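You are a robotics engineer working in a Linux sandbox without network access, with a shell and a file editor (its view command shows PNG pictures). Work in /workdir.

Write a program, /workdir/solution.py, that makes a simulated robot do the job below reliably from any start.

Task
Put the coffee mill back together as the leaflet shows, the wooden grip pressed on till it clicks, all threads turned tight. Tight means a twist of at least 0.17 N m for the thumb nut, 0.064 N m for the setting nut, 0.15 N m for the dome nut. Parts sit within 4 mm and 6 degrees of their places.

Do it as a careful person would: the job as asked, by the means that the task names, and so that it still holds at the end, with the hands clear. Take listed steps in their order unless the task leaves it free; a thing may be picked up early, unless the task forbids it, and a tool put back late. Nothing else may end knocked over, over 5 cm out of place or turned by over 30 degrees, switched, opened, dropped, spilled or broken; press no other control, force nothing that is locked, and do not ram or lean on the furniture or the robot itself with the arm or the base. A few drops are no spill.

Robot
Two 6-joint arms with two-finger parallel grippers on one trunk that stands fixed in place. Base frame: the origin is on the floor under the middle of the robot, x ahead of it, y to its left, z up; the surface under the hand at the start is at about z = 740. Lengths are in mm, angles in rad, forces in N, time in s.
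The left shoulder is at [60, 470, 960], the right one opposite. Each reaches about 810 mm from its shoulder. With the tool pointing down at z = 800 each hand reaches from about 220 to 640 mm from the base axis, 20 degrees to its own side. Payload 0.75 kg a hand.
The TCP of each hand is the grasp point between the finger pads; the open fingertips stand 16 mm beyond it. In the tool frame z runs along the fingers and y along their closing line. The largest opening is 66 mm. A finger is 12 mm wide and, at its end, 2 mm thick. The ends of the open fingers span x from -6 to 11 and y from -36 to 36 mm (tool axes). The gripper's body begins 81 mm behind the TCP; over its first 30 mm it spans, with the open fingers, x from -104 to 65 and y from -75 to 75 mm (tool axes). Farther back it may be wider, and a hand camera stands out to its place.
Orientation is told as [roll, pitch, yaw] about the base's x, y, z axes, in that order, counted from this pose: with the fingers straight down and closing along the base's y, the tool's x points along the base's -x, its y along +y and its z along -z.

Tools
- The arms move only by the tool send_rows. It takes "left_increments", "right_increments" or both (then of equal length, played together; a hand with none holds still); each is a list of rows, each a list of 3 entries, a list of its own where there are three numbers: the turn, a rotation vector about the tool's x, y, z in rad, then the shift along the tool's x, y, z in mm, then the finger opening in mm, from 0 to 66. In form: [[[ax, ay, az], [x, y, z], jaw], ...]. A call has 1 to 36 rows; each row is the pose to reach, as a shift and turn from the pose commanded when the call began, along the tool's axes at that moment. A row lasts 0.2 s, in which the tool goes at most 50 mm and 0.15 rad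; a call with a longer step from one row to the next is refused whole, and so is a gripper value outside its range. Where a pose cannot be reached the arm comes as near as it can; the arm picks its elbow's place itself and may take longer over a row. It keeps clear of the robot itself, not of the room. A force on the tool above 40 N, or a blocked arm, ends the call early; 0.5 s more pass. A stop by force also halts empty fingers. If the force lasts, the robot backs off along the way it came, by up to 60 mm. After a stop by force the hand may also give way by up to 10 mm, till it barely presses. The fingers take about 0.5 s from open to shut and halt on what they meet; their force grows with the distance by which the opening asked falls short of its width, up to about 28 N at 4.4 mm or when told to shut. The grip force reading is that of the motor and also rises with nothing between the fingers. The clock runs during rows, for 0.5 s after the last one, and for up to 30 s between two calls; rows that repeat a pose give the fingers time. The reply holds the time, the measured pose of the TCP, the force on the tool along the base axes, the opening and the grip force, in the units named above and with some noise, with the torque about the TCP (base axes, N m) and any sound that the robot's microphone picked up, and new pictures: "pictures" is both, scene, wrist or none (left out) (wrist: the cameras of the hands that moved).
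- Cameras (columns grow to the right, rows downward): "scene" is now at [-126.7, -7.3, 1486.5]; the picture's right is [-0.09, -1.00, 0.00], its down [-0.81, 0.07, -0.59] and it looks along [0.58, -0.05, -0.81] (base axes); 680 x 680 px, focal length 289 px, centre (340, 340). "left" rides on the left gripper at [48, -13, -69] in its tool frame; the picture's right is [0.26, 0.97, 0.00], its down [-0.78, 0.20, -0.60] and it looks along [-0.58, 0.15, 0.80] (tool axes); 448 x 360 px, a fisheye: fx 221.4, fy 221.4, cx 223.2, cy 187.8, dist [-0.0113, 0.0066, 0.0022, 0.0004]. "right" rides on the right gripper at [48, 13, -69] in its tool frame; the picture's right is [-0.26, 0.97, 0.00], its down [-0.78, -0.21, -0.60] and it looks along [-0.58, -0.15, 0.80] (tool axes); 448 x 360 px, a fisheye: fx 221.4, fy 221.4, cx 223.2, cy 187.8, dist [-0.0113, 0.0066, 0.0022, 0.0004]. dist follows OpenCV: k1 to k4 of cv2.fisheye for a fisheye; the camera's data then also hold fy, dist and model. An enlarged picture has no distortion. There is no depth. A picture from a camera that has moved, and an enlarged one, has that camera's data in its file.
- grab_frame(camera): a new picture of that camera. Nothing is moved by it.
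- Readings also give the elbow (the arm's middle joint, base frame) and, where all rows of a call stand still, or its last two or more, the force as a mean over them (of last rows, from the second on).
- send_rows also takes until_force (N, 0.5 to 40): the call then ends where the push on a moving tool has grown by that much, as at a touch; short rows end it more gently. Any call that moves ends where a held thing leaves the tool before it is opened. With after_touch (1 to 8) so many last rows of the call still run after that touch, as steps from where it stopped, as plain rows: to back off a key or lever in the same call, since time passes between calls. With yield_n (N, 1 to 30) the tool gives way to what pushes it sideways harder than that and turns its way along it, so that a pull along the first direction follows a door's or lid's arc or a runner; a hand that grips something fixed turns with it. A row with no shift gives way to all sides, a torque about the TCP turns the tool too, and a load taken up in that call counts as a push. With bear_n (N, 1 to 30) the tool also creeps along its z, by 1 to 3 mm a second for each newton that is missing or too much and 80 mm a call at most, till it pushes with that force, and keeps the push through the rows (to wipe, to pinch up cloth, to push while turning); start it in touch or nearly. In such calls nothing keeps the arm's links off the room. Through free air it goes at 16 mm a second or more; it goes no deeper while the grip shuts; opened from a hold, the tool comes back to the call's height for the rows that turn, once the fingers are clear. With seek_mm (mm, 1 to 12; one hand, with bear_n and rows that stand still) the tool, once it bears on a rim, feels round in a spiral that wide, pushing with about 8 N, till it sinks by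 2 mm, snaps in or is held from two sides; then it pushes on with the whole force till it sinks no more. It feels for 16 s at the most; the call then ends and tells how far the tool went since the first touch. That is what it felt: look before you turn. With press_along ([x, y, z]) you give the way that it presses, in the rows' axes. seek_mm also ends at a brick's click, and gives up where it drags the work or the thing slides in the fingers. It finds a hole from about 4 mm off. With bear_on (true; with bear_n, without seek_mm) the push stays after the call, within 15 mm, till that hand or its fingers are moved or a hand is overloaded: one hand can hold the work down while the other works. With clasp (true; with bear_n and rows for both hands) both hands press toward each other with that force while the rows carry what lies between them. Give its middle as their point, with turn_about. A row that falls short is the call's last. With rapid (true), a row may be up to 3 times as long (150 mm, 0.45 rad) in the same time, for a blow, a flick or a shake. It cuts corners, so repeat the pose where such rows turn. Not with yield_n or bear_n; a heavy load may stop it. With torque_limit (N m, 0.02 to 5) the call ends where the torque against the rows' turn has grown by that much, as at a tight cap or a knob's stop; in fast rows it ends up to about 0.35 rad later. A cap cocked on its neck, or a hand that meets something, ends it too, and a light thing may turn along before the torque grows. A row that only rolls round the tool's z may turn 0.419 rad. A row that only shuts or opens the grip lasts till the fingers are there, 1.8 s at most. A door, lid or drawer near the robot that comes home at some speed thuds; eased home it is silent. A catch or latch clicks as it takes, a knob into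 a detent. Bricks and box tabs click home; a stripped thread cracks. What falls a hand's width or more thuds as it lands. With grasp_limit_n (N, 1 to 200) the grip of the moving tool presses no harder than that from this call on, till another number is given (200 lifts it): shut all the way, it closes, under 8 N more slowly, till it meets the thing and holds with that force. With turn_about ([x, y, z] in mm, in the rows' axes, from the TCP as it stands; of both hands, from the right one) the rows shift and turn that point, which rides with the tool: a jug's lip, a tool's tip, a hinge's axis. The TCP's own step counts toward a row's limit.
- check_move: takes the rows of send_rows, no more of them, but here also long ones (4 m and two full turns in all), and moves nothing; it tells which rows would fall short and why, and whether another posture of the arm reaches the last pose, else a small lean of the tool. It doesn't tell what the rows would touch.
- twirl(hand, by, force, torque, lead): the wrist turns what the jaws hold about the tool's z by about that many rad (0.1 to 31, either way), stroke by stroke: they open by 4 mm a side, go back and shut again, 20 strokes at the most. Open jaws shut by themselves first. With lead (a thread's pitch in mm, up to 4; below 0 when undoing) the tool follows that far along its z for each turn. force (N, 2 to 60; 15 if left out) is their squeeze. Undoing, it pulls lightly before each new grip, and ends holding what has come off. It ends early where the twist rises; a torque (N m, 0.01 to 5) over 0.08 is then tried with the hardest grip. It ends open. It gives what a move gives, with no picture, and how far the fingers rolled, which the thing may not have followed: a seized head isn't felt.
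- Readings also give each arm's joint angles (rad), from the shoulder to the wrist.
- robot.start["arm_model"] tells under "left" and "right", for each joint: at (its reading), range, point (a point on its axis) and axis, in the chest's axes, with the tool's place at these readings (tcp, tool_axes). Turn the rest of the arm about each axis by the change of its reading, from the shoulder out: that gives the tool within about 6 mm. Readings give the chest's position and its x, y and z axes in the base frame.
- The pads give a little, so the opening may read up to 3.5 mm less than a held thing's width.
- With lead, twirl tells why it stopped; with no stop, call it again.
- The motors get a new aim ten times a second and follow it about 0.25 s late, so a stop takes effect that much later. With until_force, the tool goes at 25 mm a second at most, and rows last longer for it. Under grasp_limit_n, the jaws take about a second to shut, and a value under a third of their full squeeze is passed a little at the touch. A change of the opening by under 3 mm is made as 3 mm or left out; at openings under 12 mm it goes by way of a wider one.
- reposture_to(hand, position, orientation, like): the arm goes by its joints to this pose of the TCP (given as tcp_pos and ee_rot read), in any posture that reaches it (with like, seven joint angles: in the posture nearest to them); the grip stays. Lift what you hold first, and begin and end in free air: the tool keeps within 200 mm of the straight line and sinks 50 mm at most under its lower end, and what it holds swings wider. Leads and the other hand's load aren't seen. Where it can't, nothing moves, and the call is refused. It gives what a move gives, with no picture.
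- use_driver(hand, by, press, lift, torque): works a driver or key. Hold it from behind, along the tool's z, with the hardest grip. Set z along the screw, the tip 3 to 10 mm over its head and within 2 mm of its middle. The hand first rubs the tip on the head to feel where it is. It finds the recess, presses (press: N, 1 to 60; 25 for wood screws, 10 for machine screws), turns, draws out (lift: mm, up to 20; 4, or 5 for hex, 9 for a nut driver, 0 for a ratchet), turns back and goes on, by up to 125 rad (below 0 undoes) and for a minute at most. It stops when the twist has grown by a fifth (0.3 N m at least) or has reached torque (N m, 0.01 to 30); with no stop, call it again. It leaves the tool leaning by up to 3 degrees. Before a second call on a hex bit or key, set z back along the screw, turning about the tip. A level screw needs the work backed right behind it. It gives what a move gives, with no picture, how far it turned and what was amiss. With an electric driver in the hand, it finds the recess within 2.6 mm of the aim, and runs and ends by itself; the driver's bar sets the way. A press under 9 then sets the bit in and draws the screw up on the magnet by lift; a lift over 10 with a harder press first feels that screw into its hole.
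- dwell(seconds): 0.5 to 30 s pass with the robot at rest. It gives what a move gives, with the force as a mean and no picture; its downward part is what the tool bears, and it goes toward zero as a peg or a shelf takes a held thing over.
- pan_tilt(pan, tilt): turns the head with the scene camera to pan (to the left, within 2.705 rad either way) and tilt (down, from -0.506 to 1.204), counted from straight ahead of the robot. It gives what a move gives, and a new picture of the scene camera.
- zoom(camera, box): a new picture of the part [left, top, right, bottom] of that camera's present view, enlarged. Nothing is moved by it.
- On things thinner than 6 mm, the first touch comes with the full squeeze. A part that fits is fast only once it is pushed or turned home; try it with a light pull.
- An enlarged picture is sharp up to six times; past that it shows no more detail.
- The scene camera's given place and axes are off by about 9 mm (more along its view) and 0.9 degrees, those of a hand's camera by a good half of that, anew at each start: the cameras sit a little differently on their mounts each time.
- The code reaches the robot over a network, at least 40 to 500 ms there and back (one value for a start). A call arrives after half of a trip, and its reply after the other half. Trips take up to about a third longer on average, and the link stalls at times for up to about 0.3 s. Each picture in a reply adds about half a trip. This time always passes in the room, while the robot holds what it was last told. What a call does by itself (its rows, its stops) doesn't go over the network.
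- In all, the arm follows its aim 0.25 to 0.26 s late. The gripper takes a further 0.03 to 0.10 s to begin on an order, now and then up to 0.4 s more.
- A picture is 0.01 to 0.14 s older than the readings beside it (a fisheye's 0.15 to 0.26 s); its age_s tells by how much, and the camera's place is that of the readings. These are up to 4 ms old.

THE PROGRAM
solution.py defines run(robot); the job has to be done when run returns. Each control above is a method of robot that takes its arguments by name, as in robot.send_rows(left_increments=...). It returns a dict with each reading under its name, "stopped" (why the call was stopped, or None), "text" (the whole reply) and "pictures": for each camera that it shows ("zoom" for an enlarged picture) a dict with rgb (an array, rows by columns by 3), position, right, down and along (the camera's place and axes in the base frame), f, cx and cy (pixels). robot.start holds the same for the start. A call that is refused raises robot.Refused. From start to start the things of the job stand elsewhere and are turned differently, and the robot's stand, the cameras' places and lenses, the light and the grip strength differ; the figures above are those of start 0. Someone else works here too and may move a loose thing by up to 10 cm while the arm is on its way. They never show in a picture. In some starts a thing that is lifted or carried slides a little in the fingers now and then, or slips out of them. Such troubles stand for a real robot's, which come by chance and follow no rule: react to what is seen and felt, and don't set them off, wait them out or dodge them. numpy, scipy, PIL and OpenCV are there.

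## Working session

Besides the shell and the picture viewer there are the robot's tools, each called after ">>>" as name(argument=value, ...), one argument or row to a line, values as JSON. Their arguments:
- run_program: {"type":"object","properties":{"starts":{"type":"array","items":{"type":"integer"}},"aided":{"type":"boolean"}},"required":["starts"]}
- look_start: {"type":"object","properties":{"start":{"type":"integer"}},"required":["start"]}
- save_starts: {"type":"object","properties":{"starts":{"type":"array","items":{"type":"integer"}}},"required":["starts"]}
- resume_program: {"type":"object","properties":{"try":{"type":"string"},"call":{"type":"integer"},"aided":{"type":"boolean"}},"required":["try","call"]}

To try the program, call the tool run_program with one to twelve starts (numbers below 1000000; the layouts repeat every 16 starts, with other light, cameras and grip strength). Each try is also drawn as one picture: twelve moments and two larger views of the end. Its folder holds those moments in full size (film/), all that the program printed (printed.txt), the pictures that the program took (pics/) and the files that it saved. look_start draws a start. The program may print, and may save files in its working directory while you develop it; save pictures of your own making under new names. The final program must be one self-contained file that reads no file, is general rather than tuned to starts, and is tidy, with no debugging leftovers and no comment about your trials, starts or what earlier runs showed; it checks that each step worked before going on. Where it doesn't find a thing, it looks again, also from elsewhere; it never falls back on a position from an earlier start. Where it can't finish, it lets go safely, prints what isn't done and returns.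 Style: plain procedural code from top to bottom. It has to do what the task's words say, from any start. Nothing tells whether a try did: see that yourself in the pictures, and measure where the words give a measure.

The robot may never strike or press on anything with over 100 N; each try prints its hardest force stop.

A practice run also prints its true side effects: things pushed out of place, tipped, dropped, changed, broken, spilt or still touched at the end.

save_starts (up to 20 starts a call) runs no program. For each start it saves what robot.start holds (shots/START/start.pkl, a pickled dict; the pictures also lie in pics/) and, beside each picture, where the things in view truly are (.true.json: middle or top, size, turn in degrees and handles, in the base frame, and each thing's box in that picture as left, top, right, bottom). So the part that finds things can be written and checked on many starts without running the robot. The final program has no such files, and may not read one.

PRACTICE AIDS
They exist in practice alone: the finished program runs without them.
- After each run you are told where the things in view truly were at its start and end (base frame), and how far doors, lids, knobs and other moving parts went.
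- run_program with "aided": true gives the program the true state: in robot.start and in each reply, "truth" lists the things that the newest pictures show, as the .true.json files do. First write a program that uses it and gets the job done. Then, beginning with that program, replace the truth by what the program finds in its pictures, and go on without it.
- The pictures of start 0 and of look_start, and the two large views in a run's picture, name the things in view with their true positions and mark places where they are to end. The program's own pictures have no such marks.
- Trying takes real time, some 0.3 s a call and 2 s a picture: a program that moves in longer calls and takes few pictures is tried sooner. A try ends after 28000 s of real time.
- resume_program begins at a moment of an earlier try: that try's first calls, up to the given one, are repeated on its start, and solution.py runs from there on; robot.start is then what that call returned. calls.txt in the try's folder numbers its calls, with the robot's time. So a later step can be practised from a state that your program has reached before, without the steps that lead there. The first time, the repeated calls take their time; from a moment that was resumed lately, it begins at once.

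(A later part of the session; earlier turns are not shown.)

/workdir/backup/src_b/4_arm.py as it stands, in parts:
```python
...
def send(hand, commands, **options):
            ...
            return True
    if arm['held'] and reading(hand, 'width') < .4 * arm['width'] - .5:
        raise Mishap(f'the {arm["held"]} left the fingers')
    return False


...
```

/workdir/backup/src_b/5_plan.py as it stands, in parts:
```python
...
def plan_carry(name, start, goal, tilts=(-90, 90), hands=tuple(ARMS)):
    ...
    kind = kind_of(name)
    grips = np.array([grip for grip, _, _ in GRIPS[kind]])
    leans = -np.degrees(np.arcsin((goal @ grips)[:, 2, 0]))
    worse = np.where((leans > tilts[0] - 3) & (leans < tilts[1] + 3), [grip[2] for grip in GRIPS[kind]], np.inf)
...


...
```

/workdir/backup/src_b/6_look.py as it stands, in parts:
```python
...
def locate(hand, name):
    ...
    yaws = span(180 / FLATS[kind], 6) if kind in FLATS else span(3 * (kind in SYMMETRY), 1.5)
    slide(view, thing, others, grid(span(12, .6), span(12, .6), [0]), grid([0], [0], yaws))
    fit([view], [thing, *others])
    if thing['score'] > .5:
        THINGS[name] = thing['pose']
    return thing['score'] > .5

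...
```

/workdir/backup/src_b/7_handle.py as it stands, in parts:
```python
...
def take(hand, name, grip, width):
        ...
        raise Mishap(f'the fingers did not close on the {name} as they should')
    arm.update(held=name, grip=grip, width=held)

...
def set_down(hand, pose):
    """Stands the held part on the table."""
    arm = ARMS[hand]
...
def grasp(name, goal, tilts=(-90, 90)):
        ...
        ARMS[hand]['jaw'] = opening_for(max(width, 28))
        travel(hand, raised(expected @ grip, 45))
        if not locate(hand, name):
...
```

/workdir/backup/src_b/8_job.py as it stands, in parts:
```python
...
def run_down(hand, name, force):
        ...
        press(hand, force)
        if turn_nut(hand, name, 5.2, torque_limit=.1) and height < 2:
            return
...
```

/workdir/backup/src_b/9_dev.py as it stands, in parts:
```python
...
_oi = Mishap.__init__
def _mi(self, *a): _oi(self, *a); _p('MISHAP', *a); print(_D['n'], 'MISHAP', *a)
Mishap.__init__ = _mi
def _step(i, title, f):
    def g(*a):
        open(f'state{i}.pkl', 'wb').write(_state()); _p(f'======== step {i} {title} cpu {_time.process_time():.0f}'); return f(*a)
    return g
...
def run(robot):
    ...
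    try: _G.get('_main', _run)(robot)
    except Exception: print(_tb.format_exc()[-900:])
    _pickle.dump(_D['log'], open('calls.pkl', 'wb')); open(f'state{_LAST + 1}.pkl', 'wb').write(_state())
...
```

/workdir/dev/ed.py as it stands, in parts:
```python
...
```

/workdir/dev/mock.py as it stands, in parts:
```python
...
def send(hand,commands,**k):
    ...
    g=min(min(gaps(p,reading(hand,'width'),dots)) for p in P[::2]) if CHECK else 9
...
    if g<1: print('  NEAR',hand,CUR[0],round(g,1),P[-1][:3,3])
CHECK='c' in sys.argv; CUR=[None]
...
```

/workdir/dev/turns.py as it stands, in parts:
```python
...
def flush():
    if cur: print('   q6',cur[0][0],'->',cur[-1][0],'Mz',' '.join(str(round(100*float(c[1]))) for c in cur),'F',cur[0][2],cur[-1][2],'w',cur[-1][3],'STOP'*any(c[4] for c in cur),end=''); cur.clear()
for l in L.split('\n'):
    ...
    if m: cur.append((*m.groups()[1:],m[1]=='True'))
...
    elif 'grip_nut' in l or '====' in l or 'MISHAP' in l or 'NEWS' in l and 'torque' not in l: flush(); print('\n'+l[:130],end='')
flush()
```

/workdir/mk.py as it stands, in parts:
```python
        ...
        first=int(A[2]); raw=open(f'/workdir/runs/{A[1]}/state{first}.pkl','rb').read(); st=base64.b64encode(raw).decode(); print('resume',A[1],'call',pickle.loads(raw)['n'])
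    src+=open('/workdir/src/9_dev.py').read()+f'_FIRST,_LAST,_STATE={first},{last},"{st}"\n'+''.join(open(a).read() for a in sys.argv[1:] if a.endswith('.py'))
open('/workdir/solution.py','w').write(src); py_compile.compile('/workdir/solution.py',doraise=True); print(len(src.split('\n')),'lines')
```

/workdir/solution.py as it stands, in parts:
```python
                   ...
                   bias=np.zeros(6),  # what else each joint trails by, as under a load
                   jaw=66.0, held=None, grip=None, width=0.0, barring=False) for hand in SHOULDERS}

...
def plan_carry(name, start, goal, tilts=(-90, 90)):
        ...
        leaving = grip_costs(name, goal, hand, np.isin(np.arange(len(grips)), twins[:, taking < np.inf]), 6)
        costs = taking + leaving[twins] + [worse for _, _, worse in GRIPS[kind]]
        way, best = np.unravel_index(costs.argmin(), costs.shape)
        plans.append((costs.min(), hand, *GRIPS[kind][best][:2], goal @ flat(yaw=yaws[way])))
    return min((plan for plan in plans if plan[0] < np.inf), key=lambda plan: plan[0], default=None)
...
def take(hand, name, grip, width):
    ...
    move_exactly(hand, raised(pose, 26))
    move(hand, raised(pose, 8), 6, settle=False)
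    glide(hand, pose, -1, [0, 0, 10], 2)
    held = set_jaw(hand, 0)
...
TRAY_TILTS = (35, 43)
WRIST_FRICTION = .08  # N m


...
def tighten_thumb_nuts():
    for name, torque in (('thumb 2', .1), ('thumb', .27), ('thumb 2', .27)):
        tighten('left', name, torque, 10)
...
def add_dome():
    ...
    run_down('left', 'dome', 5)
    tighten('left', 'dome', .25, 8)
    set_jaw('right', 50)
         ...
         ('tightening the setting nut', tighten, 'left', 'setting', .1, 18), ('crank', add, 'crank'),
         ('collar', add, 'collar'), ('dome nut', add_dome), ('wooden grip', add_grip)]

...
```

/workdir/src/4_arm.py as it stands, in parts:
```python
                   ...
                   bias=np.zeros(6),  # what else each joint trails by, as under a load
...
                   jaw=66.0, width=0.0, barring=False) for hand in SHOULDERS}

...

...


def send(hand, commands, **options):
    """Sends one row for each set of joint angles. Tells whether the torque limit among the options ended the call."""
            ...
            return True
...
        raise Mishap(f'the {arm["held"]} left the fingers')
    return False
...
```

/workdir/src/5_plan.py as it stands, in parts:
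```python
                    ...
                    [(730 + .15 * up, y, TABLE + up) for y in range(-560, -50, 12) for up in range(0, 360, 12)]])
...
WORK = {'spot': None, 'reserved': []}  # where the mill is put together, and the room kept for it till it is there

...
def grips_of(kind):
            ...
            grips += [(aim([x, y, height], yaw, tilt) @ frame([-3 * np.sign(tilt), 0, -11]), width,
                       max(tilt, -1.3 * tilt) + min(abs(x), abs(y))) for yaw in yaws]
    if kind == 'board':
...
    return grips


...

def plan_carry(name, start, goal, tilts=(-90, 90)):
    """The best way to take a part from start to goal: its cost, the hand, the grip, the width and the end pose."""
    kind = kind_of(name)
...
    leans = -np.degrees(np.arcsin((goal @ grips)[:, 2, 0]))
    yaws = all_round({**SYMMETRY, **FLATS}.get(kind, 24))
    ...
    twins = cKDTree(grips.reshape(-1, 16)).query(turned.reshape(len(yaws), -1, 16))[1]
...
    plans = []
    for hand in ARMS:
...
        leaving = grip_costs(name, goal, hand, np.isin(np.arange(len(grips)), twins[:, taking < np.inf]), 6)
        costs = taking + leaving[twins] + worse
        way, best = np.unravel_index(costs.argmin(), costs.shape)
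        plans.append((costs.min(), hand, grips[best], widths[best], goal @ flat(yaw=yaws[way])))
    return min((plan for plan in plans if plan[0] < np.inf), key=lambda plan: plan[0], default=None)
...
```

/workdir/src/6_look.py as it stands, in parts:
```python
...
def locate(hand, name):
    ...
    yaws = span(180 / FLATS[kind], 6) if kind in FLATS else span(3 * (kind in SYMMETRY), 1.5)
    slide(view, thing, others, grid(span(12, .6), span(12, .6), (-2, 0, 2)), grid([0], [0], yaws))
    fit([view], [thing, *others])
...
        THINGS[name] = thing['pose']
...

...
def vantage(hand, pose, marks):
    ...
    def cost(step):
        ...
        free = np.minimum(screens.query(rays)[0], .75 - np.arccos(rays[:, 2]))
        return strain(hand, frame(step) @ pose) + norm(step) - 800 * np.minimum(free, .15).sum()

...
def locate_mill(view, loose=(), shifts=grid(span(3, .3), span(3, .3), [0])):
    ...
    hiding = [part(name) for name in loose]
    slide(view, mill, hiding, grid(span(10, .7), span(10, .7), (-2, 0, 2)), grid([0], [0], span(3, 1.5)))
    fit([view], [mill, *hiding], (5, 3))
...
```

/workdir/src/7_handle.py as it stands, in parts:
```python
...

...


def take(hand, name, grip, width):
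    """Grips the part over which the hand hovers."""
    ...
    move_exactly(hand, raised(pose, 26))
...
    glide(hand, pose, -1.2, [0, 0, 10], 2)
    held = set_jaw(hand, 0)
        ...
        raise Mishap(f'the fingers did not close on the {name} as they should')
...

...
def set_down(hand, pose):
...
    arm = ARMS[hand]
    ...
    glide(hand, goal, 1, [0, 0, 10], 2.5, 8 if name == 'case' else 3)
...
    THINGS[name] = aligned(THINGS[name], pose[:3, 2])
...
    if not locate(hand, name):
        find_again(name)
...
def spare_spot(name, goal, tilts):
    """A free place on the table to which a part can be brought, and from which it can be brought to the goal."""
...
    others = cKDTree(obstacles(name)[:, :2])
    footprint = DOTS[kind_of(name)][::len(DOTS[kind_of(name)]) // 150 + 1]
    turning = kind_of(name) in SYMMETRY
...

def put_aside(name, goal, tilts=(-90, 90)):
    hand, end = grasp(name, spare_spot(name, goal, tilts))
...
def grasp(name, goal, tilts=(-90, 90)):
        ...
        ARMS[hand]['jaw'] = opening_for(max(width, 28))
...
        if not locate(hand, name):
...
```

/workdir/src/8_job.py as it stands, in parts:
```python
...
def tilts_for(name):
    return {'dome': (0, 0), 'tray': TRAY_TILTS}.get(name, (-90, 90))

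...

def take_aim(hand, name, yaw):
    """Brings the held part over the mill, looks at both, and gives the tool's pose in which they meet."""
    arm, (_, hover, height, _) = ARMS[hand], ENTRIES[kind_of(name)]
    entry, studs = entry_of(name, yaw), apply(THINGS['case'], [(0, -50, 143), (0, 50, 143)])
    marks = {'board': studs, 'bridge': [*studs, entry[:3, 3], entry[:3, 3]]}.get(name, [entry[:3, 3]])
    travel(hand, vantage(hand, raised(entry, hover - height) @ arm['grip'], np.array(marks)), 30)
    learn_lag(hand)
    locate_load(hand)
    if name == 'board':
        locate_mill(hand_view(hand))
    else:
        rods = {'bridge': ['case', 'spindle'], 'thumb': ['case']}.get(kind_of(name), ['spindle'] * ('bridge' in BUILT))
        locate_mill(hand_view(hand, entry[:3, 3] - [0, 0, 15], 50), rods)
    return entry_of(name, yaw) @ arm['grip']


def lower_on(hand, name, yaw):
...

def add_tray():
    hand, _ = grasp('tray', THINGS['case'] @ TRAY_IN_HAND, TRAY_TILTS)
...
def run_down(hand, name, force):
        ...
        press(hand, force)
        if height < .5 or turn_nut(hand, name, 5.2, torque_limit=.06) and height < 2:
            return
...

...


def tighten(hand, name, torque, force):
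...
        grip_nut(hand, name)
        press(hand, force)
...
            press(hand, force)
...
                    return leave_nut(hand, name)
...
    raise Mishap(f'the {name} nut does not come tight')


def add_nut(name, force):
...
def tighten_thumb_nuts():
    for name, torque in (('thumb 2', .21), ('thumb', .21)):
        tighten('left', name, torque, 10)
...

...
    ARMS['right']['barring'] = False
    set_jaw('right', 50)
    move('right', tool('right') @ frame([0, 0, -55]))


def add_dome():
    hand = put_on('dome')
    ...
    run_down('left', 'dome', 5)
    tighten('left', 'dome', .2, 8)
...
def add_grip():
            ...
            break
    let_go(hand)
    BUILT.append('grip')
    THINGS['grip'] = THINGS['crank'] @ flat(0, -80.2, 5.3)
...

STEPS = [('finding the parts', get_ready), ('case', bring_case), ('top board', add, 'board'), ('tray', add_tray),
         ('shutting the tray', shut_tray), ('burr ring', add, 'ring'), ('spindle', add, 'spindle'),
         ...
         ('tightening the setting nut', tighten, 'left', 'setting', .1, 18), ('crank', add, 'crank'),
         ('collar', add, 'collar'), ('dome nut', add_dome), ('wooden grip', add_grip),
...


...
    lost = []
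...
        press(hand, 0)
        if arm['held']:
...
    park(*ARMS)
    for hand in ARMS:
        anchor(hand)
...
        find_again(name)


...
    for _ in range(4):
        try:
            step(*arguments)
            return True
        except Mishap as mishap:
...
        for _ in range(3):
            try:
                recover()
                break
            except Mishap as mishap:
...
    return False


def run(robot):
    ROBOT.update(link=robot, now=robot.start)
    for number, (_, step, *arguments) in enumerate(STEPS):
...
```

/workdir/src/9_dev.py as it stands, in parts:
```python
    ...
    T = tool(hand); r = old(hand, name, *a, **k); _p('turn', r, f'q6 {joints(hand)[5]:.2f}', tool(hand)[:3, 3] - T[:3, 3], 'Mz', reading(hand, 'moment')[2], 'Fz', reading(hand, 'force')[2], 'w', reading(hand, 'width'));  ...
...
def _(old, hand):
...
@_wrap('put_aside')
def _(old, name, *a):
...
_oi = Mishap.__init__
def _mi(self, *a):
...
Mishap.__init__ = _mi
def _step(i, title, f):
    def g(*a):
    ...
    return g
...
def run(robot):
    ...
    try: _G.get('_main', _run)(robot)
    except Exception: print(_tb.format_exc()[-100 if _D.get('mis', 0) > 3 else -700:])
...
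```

View /tmp/a.png

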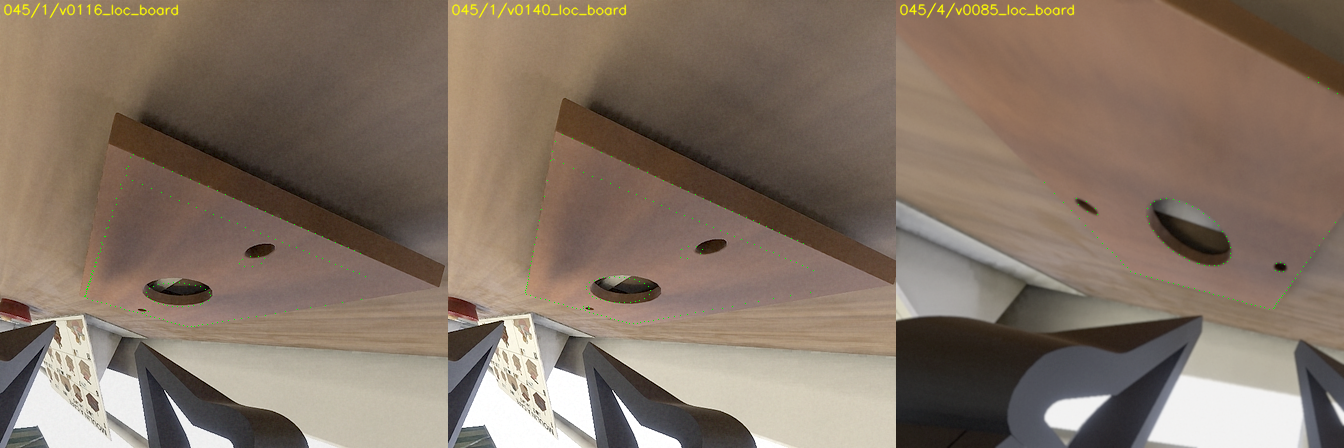

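```bash
cd /workdir; python3 - <<'E'
exec(open('dev/ed.py').read())
sub('5_plan.py',"""for yaw in yaws]
    return grips
""","""for yaw in yaws]
    if kind == 'board':
        grips += [(flat(yaw=askew) @ grip, width + .7, worse + MAKESHIFT) for grip, width, worse in grips
                  for askew in (-9, 9)]
    return grips
""","WORK = {","MAKESHIFT = 200  # marks grips that will only do for moving a part on the table\nWORK = {",
"""    plans = []
    for hand in ARMS:
        taking = grip_costs(name, start, hand, (leans > tilts[0] - 3) & (leans < tilts[1] + 3))
""","""    wanted = (leans > tilts[0] - 3) & (leans < tilts[1] + 3) & ((worse < MAKESHIFT) | (goal[2, 3] < TABLE + 50))
    plans = []
    for hand in ARMS:
        taking = grip_costs(name, start, hand, wanted)
""","    grips = np.array([grip for grip, _, _ in GRIPS[kind]])\n","    grips, widths, worse = map(np.array, zip(*GRIPS[kind]))\n",
" + [worse for _, _, worse in GRIPS[kind]]"," + worse","*GRIPS[kind][best][:2],","grips[best], widths[best],")
sub('6_look.py',"grid(span(12, .6), span(12, .6), [0]), grid([0], [0], yaws))","grid(span(12, .6), span(12, .6), (-2, 0, 2)), grid([0], [0], yaws))",
"""    if thing['score'] > .5:
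        THINGS[name] = thing['pose']
    return thing['score'] > .5""","""    if thing['score'] > .55:
        THINGS[name] = thing['pose']
    return thing['score'] > .55""")
sub('4_arm.py',"    if arm['held'] and reading(hand, 'width') < .4 * arm['width'] - .5:\n","    if lost_load(hand):\n",
"def send(","""def lost_load(hand):
    return ARMS[hand]['held'] and reading(hand, 'width') < .4 * ARMS[hand]['width'] - .5


def send(""","jaw=66.0, held=None, grip=None, width=0.0, barring=False)","""held=None,  # the name of the part in the fingers
                   grip=None,  # the tool's pose in that part's frame
                   origin=None,  # where that part was taken from
                   jaw=66.0, width=0.0, barring=False)""")
sub('7_handle.py',"    move(hand, raised(pose, 8), 6, settle=False)\n    glide(hand, pose, -1,","    move(hand, raised(pose, 13), 6, settle=False)\n    glide(hand, pose, -1.2,",
"arm.update(held=name, grip=grip, width=held)","arm.update(held=name, grip=grip, width=held, origin=THINGS[name])",
"    THINGS[name][2, 3] = TABLE\n","    THINGS[name][2, 3] = TABLE + 10 * (pose[2, 3] > TABLE + 7)\n",
'"""Stands the held part on the table."""','"""Stands the held part on the table or on its rest."""',
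"travel(hand, raised(expected @ grip, 45))","travel(hand, viewing(expected @ grip))",
"def take(",'''def viewing(pose):
    """The pose from which to look at what the fingers would hold; a tilted hand carries its camera lower."""
    return raised(pose, 45 - 55 * min(0, pose[2, 0]))


def take(''',"    let_go(hand)\n","    let_go(hand, (viewing(goal) - goal)[2, 3])\n",
"""    others = cKDTree(obstacles(name)[:, :2])
    footprint""","""    if not plan_carry(name, THINGS[name], THINGS[name]):
        raise Mishap(f'no hand can get at the {name}')
    others = cKDTree(obstacles(name)[:, :2])
    footprint""")
fn('8_job.py','tighten','''
def twist(hand):
    """The torque on the tool about the vertical, read once the wrist's own friction has eased."""
    return np.mean([call('dwell', seconds=.7)[f'{hand}_moment'][2] for _ in range(4)][1:])


def tighten(hand, name, torque, force):
    """Turns a nut on in short steps till it resists with the torque, with a new grip where the fingers roll off it."""
    for _ in range(8):
        grip_nut(hand, name)
        press(hand, force)
        if turn_nut(hand, name, 5.2, .2, torque_limit=.05):
            press(hand, force)
            start = tool(hand)
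            while joints(hand)[5] < HIGHEST[5] - .1 and norm((tool(hand) - start)[:2, 3]) < 2.5:
                missing = torque - twist(hand)
                if missing < 0:
                    return leave_nut(hand, name)
                turn_nut(hand, name, np.clip(2 * missing, .08, .25))
    raise Mishap(f'the {name} nut does not come tight')
''')
sub('8_job.py',"WRIST_FRICTION = .08  # N m\n","","(('thumb 2', .1), ('thumb', .27), ('thumb 2', .27))","(('thumb 2', .21), ('thumb', .21))","'dome', .25, 8","'dome', .2, 8","torque_limit=.1) and height < 2:","torque_limit=.06) and height < 2:")
fn('8_job.py','run','''
def recover():
    """After a mishap, empties and parks both hands and finds what has left them."""
    lost = []
    for hand, arm in ARMS.items():
        if lost_load(hand):
            THINGS[arm['held']] = flat(*tool(hand)[:2, 3], TABLE)
            lost.append(arm['held'])
            arm['held'] = None
        if arm['barring']:
            unbar_crank()
        press(hand, 0)
        if arm['held']:
            set_down(hand, arm['origin'])
        set_jaw(hand, max(arm['jaw'], reading(hand, 'width') + 9, 30))
    park(*ARMS)
    for hand in ARMS:
        anchor(hand)
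    for name in lost:
        find_again(name)


def attempt(step, arguments):
    """Tries a step a few times, and tells whether it was done. Either way the hands end empty."""
    for _ in range(4):
        try:
            step(*arguments)
            return True
        except Mishap as mishap:
            print(f'Setback: {mishap}.')
        for _ in range(3):
            try:
                recover()
                break
            except Mishap as mishap:
                print(f'Setback: {mishap}.')
    return False


def run(robot):
    ROBOT.update(link=robot, now=robot.start)
    for number, (_, step, *arguments) in enumerate(STEPS):
        if not attempt(step, arguments):
            print('Not done: ' + ', '.join(title for title, *_ in STEPS[number:]) + '.')
            return
    print('The mill is together.')
''')
sub('8_job.py',"""    set_jaw('right', 50)
    move('right', tool('right') @ frame([0, 0, -55]))
    ARMS['right']['barring'] = False
""","    unbar_crank()\n","def add_dome","""def unbar_crank():
    ARMS['right']['barring'] = False
    set_jaw('right', 50)
    move('right', tool('right') @ frame([0, 0, -55]))


def add_dome""","('wooden grip', add_grip)]","('wooden grip', add_grip),\n         ('clearing the hands', park, *ARMS)]")
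sub('9_dev.py',"@_wrap('put_aside')","""@_wrap('twist')
def _(old, hand):
    r = old(hand); _p('twist', f'{r:.3f}', [e[2][hand + '_moment'][2] for e in _D['log'][-4:]]); return r
@_wrap('vantage')
def _(old, hand, pose, marks):
    r = old(hand, pose, marks); _p('vantage', (r - pose)[:3, 3], _desc(r)); return r
@_wrap('put_aside')""",
"def _mi(self, *a): _oi(self, *a); _p('MISHAP', *a); print(_D['n'], 'MISHAP', *a)","""def _mi(self, *a):
    _oi(self, *a); _p('MISHAP', *a); _D['mis'] = _D.get('mis', 0) + 1
    if _D['mis'] > 3: raise RuntimeError(a)""","print(_tb.format_exc()[-900:])","print(_tb.format_exc()[-100 if _D.get('mis', 0) > 3 else -700:])",
"        open(f'state{i}.pkl', 'wb').write(_state()); _p(","        _D.setdefault(f's{i}', None) or _D.update({f's{i}': open(f'state{i}.pkl', 'wb').write(_state())}); _p(")
t=open('dev/turns.py').read()
t=t.replace("    elif 'grip_nut'","    elif 'twist' in l: flush(); print('      ',l.split('] ',1)[1])\n    elif 'grip_nut'").replace("any(c[4] for c in cur)); cur","any(c[4] for c in cur),end=''); cur").replace("flush(); print(l[:130])","flush(); print('\\n'+l[:130],end='')")
open('dev/turns.py','w').write(t)
m=open('dev/mock.py').read()
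m=m.replace("    if g<1: print","    if 'torque_limit' in k: Q[hand][5]=0; return True\n    if g<1: print")
open('dev/mock.py','w').write(m)
E
python3 dev/mock.py 1 4 | cut -c1-420; ./mk.py
```

```text
== 1 tray:l:az-6/t-0>az60/t0@320,220,60 case:r:az83/t43>az-180/t43@262,0,90 board:l:az-65/t50>az-30/t50@560,-20,60 board:r:az60/t24v [36  0  0]>az-270/t24 tray:r:az60/t43>az-270/t43 ring:r:az-13/t-0v [18 27 18]>az45/t0 spindle:r:az43/t-0v [ 36 -27   0]>az60/t0 hopper:r:az-251/t0v [0 0 0]>az-210/t-0 bridge:r:az81/t-0v [  9 -36  18]>az-0/t0 thumb:l:az-45/t-0v [18  0  0]>az-15/t0 thumb 2:l:az-12/t-0v [  9 -18   0]>az-45
   sim 1463s calls 687 cpu 12
== 4 case:r:az11/t43>az-270/t43@262,0,90 board:l:az-4/t50v [-27   9   0]>az-90/t50 tray:l:az30/t-0>az-270/t-0@420,120,90 tray:r:az-270/t43>az-270/t43 ring:r:az46/t12v [18 18 18]>az30/t12 spindle:r:az21/t-0v [ 36 -27   0]>az60/t0 hopper:r:az-65/t-0v [ 0 18  0]>az45/t0 bridge:r:az57/t-0v [  9 -36  18]>az0/t0 thumb:l:az-22/t-0v [18  0  0]>az-15/t-0 thumb 2:l:az-16/t-0v [  9 -18   0]>az-45/t-0 spacer:l:az-40/t-0v [  9 -1
   sim 1420s calls 664 cpu 9
1804 lines
```

```bash
cd /workdir; sed -i 's/800 \* np.minimum(free, .15).sum()/1200 * np.clip(free, .05, .15).sum()/' src/6_look.py; python3 dev/mock.py 4 6 11 12 14 | grep -o "^== [0-9]*\|board:[^>]*>[^ ]*\|bridge:[^>]*>[^ ]*\|MISHAP.*" | tr '\n' ' '; for s in 0 7 9; do sed -n '/step 2 /,/step 3 /p' runs/045_start$s/log.txt | grep -E "mill|glide|\. case" | cut -c1-120 | tail -7; sed -n '/step 8 /,/step 9 /p' runs/045_start$s/log.txt | grep -E "glide" | cut -c1-120 | tail -n +2; done
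```

```text
== 4 board:l:az-4/t50v [0 0 0]>az-90/t50 bridge:r:az57/t-0v [ 36 -27  18]>az0/t0 == 6 board:l:az2/t43v [0 0 0]>az-90/t43 bridge:r:az-236/t-0v [ 36 -27  18]>az0/t-0 == 11 board:l:az-30/t43v [0 0 0]>az-90/t43 bridge:r:az-247/t-0v [ 36 -27  18]>az-0/t-0 == 12 board:l:az8/t50v [0 0 0]>az-90/t50 bridge:r:az85/t-0v [ 36 -27  18]>az0/t0 == 14 board:l:az-32/t43v [0 0 0]>az-90/t43 bridge:r:az87/t-0v [ 36 -27  18]>az0/t-0 [121 210s] glide True -1 at0 [ 1.9 -0.7  0.3] end [ 1.9 -0.7  0.3  2. ]
[126 222s] mill [-1.2 -1.1  1.7  0.2 -0.   0. ] cas 0.86/175
[126 222s]    . case [263.1  50.8 741.1] y90 ERR[3.1 3.5 1.1] dy0.8 t0.2/0
[142 240s] glide True 4 at0 [ 0.4 -0.1  0.2] end [-0.3  0.2 -4.2  1.5]
[170 263s] glide True 57.5 at0 [  0.    0.1 -33.1] end [ -0.3  -0.  -58.2   3. ]
[174 269s] mill [ 0.2  0.8 -0.2 -0.  -0.1  0. ] cas 0.83/104 boa 0.91/179
[174 269s]    . case [263.3  51.6 740.9] y90 ERR[3.2 4.3 1. ] dy0.8 t0.2/0
[397 606s] glide True 4 at0 [ 1.1 -0.7 -0. ] end [ 0.9 -0.1 -4.3  1.6]
[407 614s] glide True 25 at0 [ 0.9 -0.1 -4.3] end [  0.5  -0.7 -25.9   0.1]
[424 628s] glide True 57 at0 [  0.   -0.3 -32.8] end [  0.6  -0.  -57.6   1.2]
[136 299s] glide True -1 at0 [-1.7  1.6  0.7] end [-1.7  1.6  0.7  1.5]
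[141 310s] mill [ 3.2 -0.3 -1.6  0.1 -0.2 -0.2] cas 0.76/57
[141 310s]    . case [265.1   3.7 739.5] y90 ERR[ 5.9 -0.5 -0.5] dy0.0 t0.2/0
[156 333s] glide True 4 at0 [-0.3  0.2  0.1] end [ 0.3 -0.7 -4.6  1.6]
[184 367s] glide True 57.5 at0 [ -0.2   0.2 -34.3] end [  0.4  -0.  -58.2   6.5]
[188 374s] mill [-1.   0.8 -0.2  0.4  0.5 -0.1] cas 0.76/61 boa 0.82/216
[188 374s]    . case [264.1   4.5 739.3] y90 ERR[ 5.5 -1.2 -0.7] dy-0.1 t0.6/0
[389 754s] glide True 4 at0 [0.1 0.  0.8] end [-0.2 -0.6 -4.   0.2]
[400 767s] glide True 25 at0 [-0.2 -0.6 -4. ] end [ -0.1   0.  -25.    1.2]
[411 781s] glide False 57 
[428 803s] glide False 57 
[434 812s] glide True 57 at0 [  0.6  -0.4 -51.2] end [  0.4   0.1 -58.2   1.4]
[110 200s] glide True -1 at0 [ 0.4 -0.1 -0.1] end [ 0.4 -0.1 -0.1  2.1]
[115 212s] mill [ 0.4 10.   0.1  0.1 -0.1  0.1] cas 0.77/112
[115 212s]    . case [260.5  34.3 739. ] y91 ERR[ 0.4  7.1 -1. ] dy0.6 t0.2/0
[130 228s] glide True 4 at0 [-1.7  0.1  0.4] end [-1.1 -0.3 -4.7  0.8]
[158 251s] glide True 57.5 at0 [ -0.5  -0.3 -33.9] end [ -1.2   0.4 -57.5   5.1]
[162 257s] mill [-2.1 -0.5  0.5  0.3  0.6 -0.1] cas 0.78/100 boa 0.86/180
[162 257s]    . case [258.5  33.8 739.5] y90 ERR[ 0.   5.2 -0.5] dy0.4 t0.7/0
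```

```bash
cd /workdir; python3 - <<'E'
exec(open('dev/ed.py').read())
fn('7_handle.py','grasp','''
def way_for(name, goal, tilts):
    """Plans how to bring a part to the goal; where no one grip will do, it first moves the part on the table."""
    for _ in range(3):
        plan = plan_carry(name, THINGS[name], goal, tilts)
        if plan:
            return plan[1:]
        put_aside(name, goal, tilts)
    raise Mishap(f'no hand can bring the {name} to its place')


def grasp(name, goal, tilts=ANY_TILT):
    """Grips a part so that it can be brought to the goal. Gives the hand and the pose in which the part will arrive."""
    for _ in range(5):
        hand, grip, width, end = way_for(name, goal, tilts)
        expected = THINGS[name]
        park(other(hand))
        ARMS[hand]['jaw'] = opening_for(max(width, 28))
        travel(hand, viewing(expected @ grip))
        if not locate(hand, name):
            find_again(name)
        elif norm(THINGS[name][:3, 3] - expected[:3, 3]) < 6:
            ARMS[hand]['jaw'] = opening_for(width)
            take(hand, name, grip, width)
            return hand, end
    raise Mishap(f'the {name} could not be gripped')
''')
sub('7_handle.py',"def put_aside(name, goal, tilts=(-90, 90))","def put_aside(name, goal, tilts)")
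sub('5_plan.py',"tilts=(-90, 90)","tilts=ANY_TILT","MAKESHIFT = 200","ANY_TILT = (-90, 90)\nMAKESHIFT = 200")
sub('6_look.py',"grid(span(10, .7), span(10, .7), (-2, 0, 2))","grid(span(15, .7), span(15, .7), (-2, 0, 2))")
fn('8_job.py','take_aim','''
def take_aim(hand, name, yaw):
    """Brings the held part over the mill, looks at both, and gives the tool's pose in which they meet."""
    arm, (host, hover, height, _) = ARMS[hand], ENTRIES[kind_of(name)]
    entry = entry_of(name, yaw)
    pose, marks = raised(entry, hover - height) @ arm['grip'], [entry[:3, 3]]
    rods = [host] if 'bridge' in BUILT else []
    if name == 'bridge':
        marks, rods = [*marks, *marks, *apply(THINGS['case'], [(0, -50, 143), (0, 50, 143)])], ['case', 'spindle']
    travel(hand, pose if name == 'board' else vantage(hand, pose, np.array(marks)), 30)
    learn_lag(hand)
    locate_load(hand)
    if name != 'board':
        locate_mill(hand_view(hand, entry[:3, 3] - [0, 0, 15], 50), rods)
    return entry_of(name, yaw) @ arm['grip']
''')
sub('8_job.py',".get(name, (-90, 90))",".get(name, ANY_TILT)","('top board', add, 'board')","('top board', add_board)","def add_tray","""def add_board():
    \"\"\"The held board hides the studs, so the hand looks at them beforehand, from where it will be.\"\"\"
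    if 'board' not in BUILT:
        hand, grip, _, end = way_for('board', seat_of('board'), ANY_TILT)
        park(other(hand))
        ARMS[hand]['jaw'] = 66
        travel(hand, raised(end, ENTRIES['board'][1]) @ grip @ frame([0, 0, -20]))
        locate_mill(hand_view(hand))
        locate_mill(hand_view(hand, THINGS['case'][:3, 3] + [0, 0, 115], 70))
    add('board')


def add_tray""")
E
python3 dev/mock.py 4 | tail -1; ./mk.py
```

```text
   sim 1433s calls 665 cpu 9
1823 lines
```

>>> run_program(
  starts=[1,4,5,9],
  aided=true,
)

```text
start 1: the program ran to its end; ended at 1173 s after 796 calls; force stops 0; side effects: none; picture: runs/046_start1/film.png
truly, at the start (base frame, mm): mill case middle [631.0, -57.0, 812.0], turned -97.0 degrees; grounds tray middle [433.0, 22.0, 757.0], turned -96.0 degrees; top board middle [702.0, 142.0, 754.0], turned -65.0 degrees; burr ring middle [531.0, -198.0, 752.0], turned -88.0 degrees; burr spindle middle [490.0, -138.0, 797.0], turned -92.0 degrees; red hopper middle [648.0, -217.0, 756.0], turned -101.0 degrees; iron bridge middle [417.0, -140.0, 753.0], turned -99.0 degrees; white spacer middle [492.0, 95.0, 746.0], turned -60.0 degrees; mill crank middle [364.0, -131.0, 761.0], turned -99.0 degrees; brass collar middle [462.0, -251.0, 744.0], turned -98.0 degrees; thumb nut middle [400.0, 142.0, 746.0], turned -90.0 degrees; thumb nut middle [506.0, 246.0, 746.0], turned -57.0 degrees; setting nut middle [610.0, 271.0, 745.0], turned -105.0 degrees; dome nut middle [552.0, -293.0, 749.0], turned -67.0 degrees; wooden grip middle [643.0, -317.0, 759.0], turned -92.0 degrees; bridge rest middle [391.0, -136.0, 745.0], turned -99.0 degrees
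truly, at the end (base frame, mm): mill case middle [261.0, 22.0, 812.0], turned -26.0 degrees; grounds tray middle [235.0, -34.0, 767.0], turned -24.0 degrees; top board middle [260.0, 21.0, 829.0], turned -26.0 degrees; burr ring middle [261.0, 20.0, 825.0], turned -154.0 degrees; burr spindle middle [260.0, 21.0, 867.0], turned -89.0 degrees; red hopper middle [260.0, 20.0, 849.0], turned -90.0 degrees; iron bridge middle [260.0, 22.0, 868.0], turned 154.0 degrees; white spacer middle [492.0, 95.0, 746.0], turned -60.0 degrees; mill crank middle [364.0, -131.0, 761.0], turned -99.0 degrees; brass collar middle [462.0, -251.0, 744.0], turned -98.0 degrees; thumb nut middle [216.0, 44.0, 877.0], turned -174.0 degrees; setting nut middle [610.0, 271.0, 745.0], turned -105.0 degrees; dome nut middle [552.0, -293.0, 749.0], turned -67.0 degrees; wooden grip middle [643.0, -317.0, 759.0], turned -92.0 degrees; bridge rest middle [391.0, -136.0, 745.0], turned -99.0 degrees
Setback: stopped in row 3 (left hand): the held thing left the tool; the commanded pose is now the measured one.
Setback: the fingers did not close on the thumb 2 nut as they should.
Setback: the fingers did not close on the thumb 2 nut as they should.
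^^^^^^^^^^^^^^^^^^^^
RuntimeError: ('the fingers did not close on the thumb 2 nut as they should',)

calls 796 cpu 29 MB 284

start 4: the program ran to its end; ended at 1789 s after 1106 calls; force stops 0; side effects: mill board is still touched; picture: runs/046_start4/film.png
truly, at the start (base frame, mm): mill case middle [645.0, -56.0, 812.0], turned -79.0 degrees; grounds tray middle [451.0, 58.0, 757.0], turned -60.0 degrees; top board middle [705.0, 136.0, 754.0], turned -94.0 degrees; burr ring middle [482.0, -67.0, 752.0], turned -74.0 degrees; burr spindle middle [568.0, -271.0, 797.0], turned -84.0 degrees; red hopper middle [657.0, -211.0, 756.0], turned -65.0 degrees; iron bridge middle [448.0, -215.0, 753.0], turned -123.0 degrees; white spacer middle [502.0, 156.0, 746.0], turned -85.0 degrees; mill crank middle [402.0, -185.0, 761.0], turned -123.0 degrees; brass collar middle [465.0, -308.0, 744.0], turned -78.0 degrees; thumb nut middle [545.0, 232.0, 746.0], turned -67.0 degrees; thumb nut middle [446.0, 259.0, 746.0], turned -91.0 degrees; setting nut middle [595.0, 153.0, 745.0], turned -96.0 degrees; dome nut middle [627.0, -378.0, 749.0], turned -73.0 degrees; wooden grip middle [695.0, -347.0, 759.0], turned -81.0 degrees; bridge rest middle [425.0, -201.0, 745.0], turned -123.0 degrees
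truly, at the end (base frame, mm): mill case middle [249.0, 25.0, 816.0], turned -18.0 degrees; grounds tray middle [242.0, 14.0, 771.0], turned -17.0 degrees; top board middle [249.0, 24.0, 833.0], turned 162.0 degrees; burr ring middle [248.0, 24.0, 829.0], turned -131.0 degrees; burr spindle middle [252.0, 23.0, 870.0], turned -178.0 degrees; red hopper middle [249.0, 22.0, 853.0], turned -38.0 degrees; iron bridge middle [251.0, 24.0, 872.0], turned 162.0 degrees; mill crank middle [403.0, -185.0, 761.0], turned -123.0 degrees; brass collar middle [465.0, -308.0, 744.0], turned -78.0 degrees; thumb nut middle [301.0, 9.0, 878.0], turned 153.0 degrees; thumb nut middle [206.0, 39.0, 884.0], turned -146.0 degrees; setting nut middle [254.0, 23.0, 894.0], turned -10.0 degrees; dome nut middle [627.0, -378.0, 749.0], turned -73.0 degrees; wooden grip middle [695.0, -347.0, 759.0], turned -81.0 degrees; blue xylophone bar middle [445.0, 440.0, 745.0], turned -92.0 degrees; red xylophone bar middle [501.0, 440.0, 745.0], turned -87.0 degrees
Setback: the fingers did not close on the thumb as they should.
Setback: the setting nut does not run down its thread.
Setback: the mill is not where it was.
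a)
                      ^^^^^^^^^^^^^^^^^^^^^
RuntimeError: ('the setting is nowhere to be seen',)

calls 1106 cpu 32 MB 309

start 5: the program ran to its end; ended at 1688 s after 1204 calls; force stops 0; side effects: none; picture: runs/046_start5/film.png
truly, at the start (base frame, mm): mill case middle [639.0, -63.0, 812.0], turned -84.0 degrees; grounds tray middle [435.0, 67.0, 757.0], turned -114.0 degrees; top board middle [674.0, 113.0, 754.0], turned -96.0 degrees; burr ring middle [577.0, -184.0, 752.0], turned -90.0 degrees; burr spindle middle [479.0, -235.0, 797.0], turned -106.0 degrees; red hopper middle [667.0, -211.0, 756.0], turned -86.0 degrees; iron bridge middle [491.0, -119.0, 753.0], turned -108.0 degrees; white spacer middle [574.0, 78.0, 746.0], turned -97.0 degrees; mill crank middle [439.0, -102.0, 761.0], turned -108.0 degrees; brass collar middle [472.0, -351.0, 744.0], turned -109.0 degrees; thumb nut middle [517.0, 202.0, 746.0], turned -91.0 degrees; thumb nut middle [566.0, 139.0, 746.0], turned -68.0 degrees; setting nut middle [586.0, 274.0, 745.0], turned -104.0 degrees; dome nut middle [548.0, -251.0, 749.0], turned -102.0 degrees; wooden grip middle [589.0, -340.0, 759.0], turned -101.0 degrees; bridge rest middle [465.0, -111.0, 745.0], turned -108.0 degrees
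truly, at the end (base frame, mm): mill case middle [277.0, 30.0, 812.0], turned -5.0 degrees; grounds tray middle [276.0, 17.0, 767.0], turned -5.0 degrees; top board middle [278.0, 31.0, 829.0], turned 174.0 degrees; burr ring middle [277.0, 30.0, 825.0], turned -96.0 degrees; burr spindle middle [277.0, 30.0, 867.0], turned -85.0 degrees; red hopper middle [276.0, 30.0, 849.0], turned -48.0 degrees; iron bridge middle [276.0, 30.0, 868.0], turned 174.0 degrees; mill crank middle [439.0, -102.0, 761.0], turned -108.0 degrees; brass collar middle [472.0, -351.0, 744.0], turned -109.0 degrees; thumb nut middle [327.0, 25.0, 877.0], turned -108.0 degrees; thumb nut middle [227.0, 35.0, 877.0], turned -166.0 degrees; setting nut middle [277.0, 30.0, 895.0], turned -9.0 degrees; dome nut middle [548.0, -251.0, 749.0], turned -102.0 degrees; wooden grip middle [589.0, -340.0, 759.0], turned -101.0 degrees; blue xylophone bar middle [445.0, 440.0, 745.0], turned -92.0 degrees; red xylophone bar middle [501.0, 440.0, 745.0], turned -87.0 degrees
Setback: stopped in row 5 (left hand): the held thing left the tool; the commanded pose is now the measured one.
Setback: the fingers did not close on the setting nut as they should.
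Setback: the mill is not where it was.
a)
                      ^^^^^^^^^^^^^^^^^^^^^
RuntimeError: ('the setting is nowhere to be seen',)

calls 1204 cpu 30 MB 310

start 9: the program ran to its end; ended at 3066 s after 2309 calls; force stops 0; side effects: mill dome is still touched; picture: runs/046_start9/film.png
truly, at the start (base frame, mm): mill case middle [648.0, -47.0, 812.0], turned -96.0 degrees; grounds tray middle [482.0, 36.0, 757.0], turned -108.0 degrees; top board middle [643.0, 123.0, 754.0], turned -80.0 degrees; burr ring middle [573.0, -170.0, 752.0], turned -111.0 degrees; burr spindle middle [566.0, -247.0, 797.0], turned -126.0 degrees; red hopper middle [679.0, -197.0, 756.0], turned -91.0 degrees; iron bridge middle [411.0, -118.0, 753.0], turned -78.0 degrees; white spacer middle [441.0, 122.0, 746.0], turned -88.0 degrees; mill crank middle [358.0, -128.0, 761.0], turned -78.0 degrees; brass collar middle [517.0, -272.0, 744.0], turned -97.0 degrees; thumb nut middle [371.0, 39.0, 746.0], turned -59.0 degrees; thumb nut middle [438.0, 173.0, 746.0], turned -93.0 degrees; setting nut middle [540.0, 234.0, 745.0], turned -55.0 degrees; dome nut middle [446.0, -229.0, 749.0], turned -98.0 degrees; wooden grip middle [543.0, -333.0, 759.0], turned -68.0 degrees; red wound bobbin middle [390.0, -810.0, 746.0], turned -90.0 degrees
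truly, at the end (base frame, mm): mill case middle [285.0, 35.0, 812.0], turned 3.0 degrees; grounds tray middle [287.0, 22.0, 767.0], turned 3.0 degrees; top board middle [286.0, 34.0, 829.0], turned -177.0 degrees; burr ring middle [286.0, 34.0, 825.0], turned -144.0 degrees; burr spindle middle [285.0, 35.0, 867.0], turned 83.0 degrees; red hopper middle [286.0, 32.0, 849.0], turned 16.0 degrees; iron bridge middle [286.0, 35.0, 868.0], turned -177.0 degrees; white spacer middle [285.0, 34.0, 877.0], turned 114.0 degrees; mill crank middle [312.0, 5.0, 903.0], turned -49.0 degrees; brass collar middle [285.0, 35.0, 913.0], turned -26.0 degrees; thumb nut middle [236.0, 32.0, 877.0], turned -108.0 degrees; thumb nut middle [335.0, 37.0, 877.0], turned -34.0 degrees; setting nut middle [285.0, 35.0, 889.0], turned 94.0 degrees; dome nut middle [283.0, 37.0, 960.0], turned -176.0 degrees; wooden grip middle [543.0, -333.0, 759.0], turned -68.0 degrees; bridge rest middle [383.0, -123.0, 745.0], turned -78.0 degrees
Setback: the fingers did not close on the thumb as they should.
Setback: the fingers did not close on the spacer as they should.
Setback: the dome does not go onto the spindle.
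                     ^^^^^^^^^^^^^^^^^^^^^
RuntimeError: ('the dome does not go onto the spindle',)

calls 2309 cpu 52 MB 282
```

```bash
cd /workdir; cat > dev/turns.py <<'E'
"""turns.py RUN from_step [to_step]: compact view of nut turning"""
import sys,re
L=open(f'/workdir/runs/{sys.argv[1]}/log.txt').read()
L=L[L.index(f'step {sys.argv[2]} '):]
if len(sys.argv)>3 and f'step {sys.argv[3]} ' in L: L=L[:L.index(f'step {sys.argv[3]} ')]
for l in L.split('\n'):
    m=re.search(r'turn (\w+) q6 (\S+) \[(.*)\] Mz (\S+) Fz (\S+) w (\S+)',l); g=re.search(r'\[(\d+).*grip_nut h=(\S+) miss \[(.*)\] w (\S+)',l)
    if m: d=[float(x) for x in m[3].split()]; print(f" {'!'*(m[1]=='True')}q{m[2]} M{round(100*float(m[4]))} F{float(m[5]):.0f} w{m[6]}"+(f' d{d[0]:.0f},{d[1]:.0f}' if max(map(abs,d[:2]))>1.2 else ''),end=';')
    elif 'twist' in l: print(' T'+l.split()[3][2:],end='')
    elif g: print(f"\n{g[1]} h{float(g[2]):.1f} ({','.join(g[3].split()[:3])}) w{g[4]}",end='')
    elif '====' in l or 'MISHAP' in l: print('\n'+l[:110],end='')
print()
E
python3 dev/turns.py 046_start1 10; python3 dev/turns.py 046_start4 11;  python3 dev/turns.py 046_start5 11
```

```text
558 h6.6 (-0.4,0.5,0.8) w22.1 q2.59 M8 F0 w22.1;
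566 h5.8 (-0.4,1.2,-0.5) w23.8 q2.59 M11 F4 w23.8 d-2,1;
574 h4.8 (-1.1,-0.5,-0.1) w23.8 q2.59 M5 F2 w23.8;
581 h4.0 (-0.2,0.2,1.) w23.8 q2.59 M10 F0 w23.8;
588 h3.4 (-0.1,-0.5,0.8) w23.8 q2.59 M5 F2 w23.8;
595 h2.6 (-0.,-0.7,0.9) w23.8 q2.58 M4 F3 w23.8;
603 h1.8 (0.6,0.,0.3) w23.8 q2.59 M12 F4 w23.8 d-2,1;
611 h1.0 (-0.3,0.1,0.5) w23.8 q2.60 M16 F1 w23.8;
619 h0.5 (-0.2,-1.2,-0.1) w23.8
[623 932s] ======== step 11 tightening the thumb nuts cpu 27
629 h0.2 (-0.6,-0.1,0.5) w23.8 !q-1.93 M-15 F0 w23.8; T.067 q-1.71 M14 F2 w23.8; T063 q-1.45 M15 F1 w22.3 d-1,-0; T040 q-1.21 M28 F0 w22.1; T133 q-1.06 M34 F1 w22.3; T147 q-0.94 M37 F2 w22.3; T147 q-0.82 M45 F2 w22.4; T177 q-0.73 M36 F3 w22.5; T163 q-0.64 M40 F5 w22.8; T170 q-0.56 M41 F4 w23.0; T173 q-0.47 M36 F8 w23.1; T170 q-0.39 M5 F-0 w17.1 d-2,0;
[688 1010s] MISHAP stopped in row 3 (left hand): the held thing left the tool; the commanded pose is now the m
[695 1023s] ======== step 11 tightening the thumb nuts cpu 27
702 h0.4 (0.2,-0.3,-0.8) w22.8 !q-2.25 M-3 F0 w22.5 d-2,-1; T083 q-2.02 M29 F3 w23.0 d2,2;
717 h0.1 (-1.2,1.1,-0.5) w22.7 !q-2.09 M-14 F-0 w22.3 d2,1; T013 q-1.86 M35 F2 w22.8; T187 q-1.78 M33 F4 w23.0; T207 q-1.70 M19 F1 w22.3 d-2,-0;
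742 h-2.2 (-1.7,0.6,0.9) w21.3 !q-2.18 M-12 F4 w13.3 d-4,-3; T.050 q-1.95 M8 F3 w0.0; T057 q-1.70 M11 F4 w0.0; T070 q-1.45 M6 F3 w0.0 d-1,0;
[768 1122s] MISHAP the fingers did not close on the thumb 2 nut as they should
[775 1135s] ======== step 11 tightening the thumb nuts cpu 29
[782 1148s] MISHAP the fingers did not close on the thumb 2 nut as they should
[789 1160s] ======== step 11 tightening the thumb nuts cpu 29
[796 1173s] MISHAP the fingers did not close on the thumb 2 nut as they should

724 h0.1 (0.,0.1,1.1) w23.0 !q-2.09 M-21 F1 w22.1; T.080 q-1.87 M37 F1 w22.1; T137 q-1.72 M44 F0 w22.3 d0,1; T183 q-1.64 M45 F4 w22.3; T190 q-1.56 M47 F1 w22.3; T207 q-1.49 M53 F5 w22.5; T227
766 h-0.1 (-0.1,-0.6,-0.) w23.0 !q-2.29 M-22 F1 w22.1; T.067 q-2.08 M35 F4 w22.1; T153 q-1.97 M41 F6 w22.3; T200 q-1.88 M48 F2 w22.3; T183 q-1.81 M48 F6 w22.3; T223
[796 1277s] ======== step 12 spacer cpu 24
[853 1347s] ======== step 13 setting nut cpu 25
915 h7.7 (0.4,-1.1,0.6) w30.7 q2.58 M7 F3 w30.7;
924 h7.5 (0.6,-1.1,3.7) w32.3 q2.58 M7 F1 w32.3;
933 h7.4 (0.9,-0.5,1.9) w32.3 q2.58 M9 F-0 w32.3 d-2,-0;
942 h6.9 (0.5,1.,0.6) w30.4 q2.58 M8 F0 w30.2 d-4,0;
951 h6.6 (0.5,1.6,-0.1) w32.9 q2.57 M9 F2 w32.9 d-3,-1;
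960 h6.2 (-0.3,0.8,1.1) w30.7 q2.58 M9 F-0 w30.7 d-2,-1;
969 h5.9 (1.1,-1.5,3.3) w32.5 q2.58 M6 F0 w30.7;
978 h5.7 (1.2,-0.7,2.5) w30.7 q2.58 M6 F1 w30.7 d-2,0;
987 h5.2 (0.7,0.5,0.9) w32.5 q2.58 M6 F2 w32.5 d-2,-1;
996 h4.8 (0.1,-3.4,2.3) w30.9 q2.58 M8 F-0 w30.7 d0,1;
1005 h4.2 (-0.3,-1.,-0.3) w30.7 q2.58 M4 F0 w30.7;
1014 h3.9 (0.4,-0.6,3.7) w32.8 q2.58 M5 F1 w32.8 d-1,-1;
1023 h3.6 (-0.9,-0.5,2.) w30.7 q2.58 M8 F0 w30.7;
1032 h3.1 (-0.5,-0.1,3.3) w32.5 q2.58 M1 F0 w32.2 d-1,-1;
1041 h2.9 (0.,-2.1,3.4) w30.7 q2.58 M7 F1 w30.7;
1050 h2.7 (0.,-1.6,3.) w30.7 q2.59 M5 F1 w30.7;
[1052 1712s] MISHAP the setting nut does not run down its thread
[1061 1733s] ======== step 13 setting nut cpu 30
[1077 1755s] MISHAP the mill is not where it was
[1106 1785s] MISHAP the setting is nowhere to be seen

726 h0.4 (0.4,0.2,1.1) w22.6 !q-2.02 M-16 F0 w22.2; T.077 q-1.81 M20 F4 w22.2; T110 q-1.61 M29 F0 w22.2; T147 q-1.48 M33 F6 w22.2; T137 q-1.34 M40 F1 w22.2; T173 q-1.25 M43 F5 w22.2; T180 q-1.17 M37 F1 w22.6; T193 q-1.10 M45 F2 w22.6; T200 q-1.02 M40 F3 w22.6; T210 q-0.93 M36 F1 w22.9;
781 h1.3 (-0.6,-0.3,3.4) w23.3 !q-2.38 M-8 F0 w0.0 d-3,-1; T.043 q-2.16 M3 F0 w0.0; T073 q-1.91 M9 F1 w0.0; T080 q-1.65 M5 F0 w0.0; T073 q-1.41 M4 F1 w0.0; T053 q-1.15 M6 F0 w0.0; T077 q-0.91 M4 F1 w0.0; T047 q-0.65 M4 F-1 w0.0; T070 q-0.40 M5 F2 w0.0; T067 q-0.16 M10 F3 w0.0 d-2,-1; T093 q0.08 M11 F1 w0.0 d-2,0;
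841 h0.8 (0.5,0.3,-0.9) w23.7 !q-1.80 M-30 F2 w22.2; T.080 q-1.59 M37 F0 w22.6 d-2,-1; T240
864 h0.9 (0.1,-0.2,-0.2) w22.6 !q-1.45 M-14 F4 w22.2 d-2,1; T.100 q-1.23 M18 F-0 w22.2; T053 q-0.98 M19 F5 w22.2; T060 q-0.72 M19 F2 w22.2; T047 q-0.48 M18 F4 w22.2; T110 q-0.28 M17 F0 w22.2; T037 q-0.03 M20 F2 w22.2;
904 h0.7 (0.2,-0.4,2.6) w22.6 !q-2.16 M-14 F4 w22.2; T.020 q-1.93 M18 F2 w22.2; T113 q-1.74 M24 F4 w22.2; T103 q-1.53 M23 F-0 w22.2; T080 q-1.28 M33 F8 w22.2; T093 q-1.05 M27 F7 w22.2; T133 q-0.89 M22 F3 w22.2; T097 q-0.67 M29 F3 w22.2; T147 q-0.54 M21 F0 w22.2; T127 q-0.38 M31 F5 w22.2; T157 q-0.26 M29 F2 w22.2; T060 q-0.02 M31 F6 w22.2; T137 q0.13 M32 F4 w22.2;
974 h0.4 (0.1,0.4,-0.6) w22.6 !q-2.35 M-19 F3 w22.2; T.037 q-2.13 M40 F0 w22.2; T113 q-1.94 M36 F-0 w22.2; T170 q-1.85 M36 F3 w22.2; T160 q-1.76 M39 F7 w22.2; T197 q-1.68 M42 F0 w22.2; T323
[1009 1433s] ======== step 12 spacer cpu 25
[1069 1500s] ======== step 13 setting nut cpu 26
1129 h7.9 (-0.9,1.7,0.3) w30.7 q2.57 M4 F1 w30.7 d3,1;
1138 h7.7 (-0.4,-1.7,4.9) w30.7 q2.58 M3 F-1 w30.7 d3,2;
[1147 1614s] MISHAP the fingers did not close on the setting nut as they should
[1155 1629s] ======== step 13 setting nut cpu 27
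[1172 1655s] MISHAP the mill is not where it was
[1204 1686s] MISHAP the setting is nowhere to be seen
```

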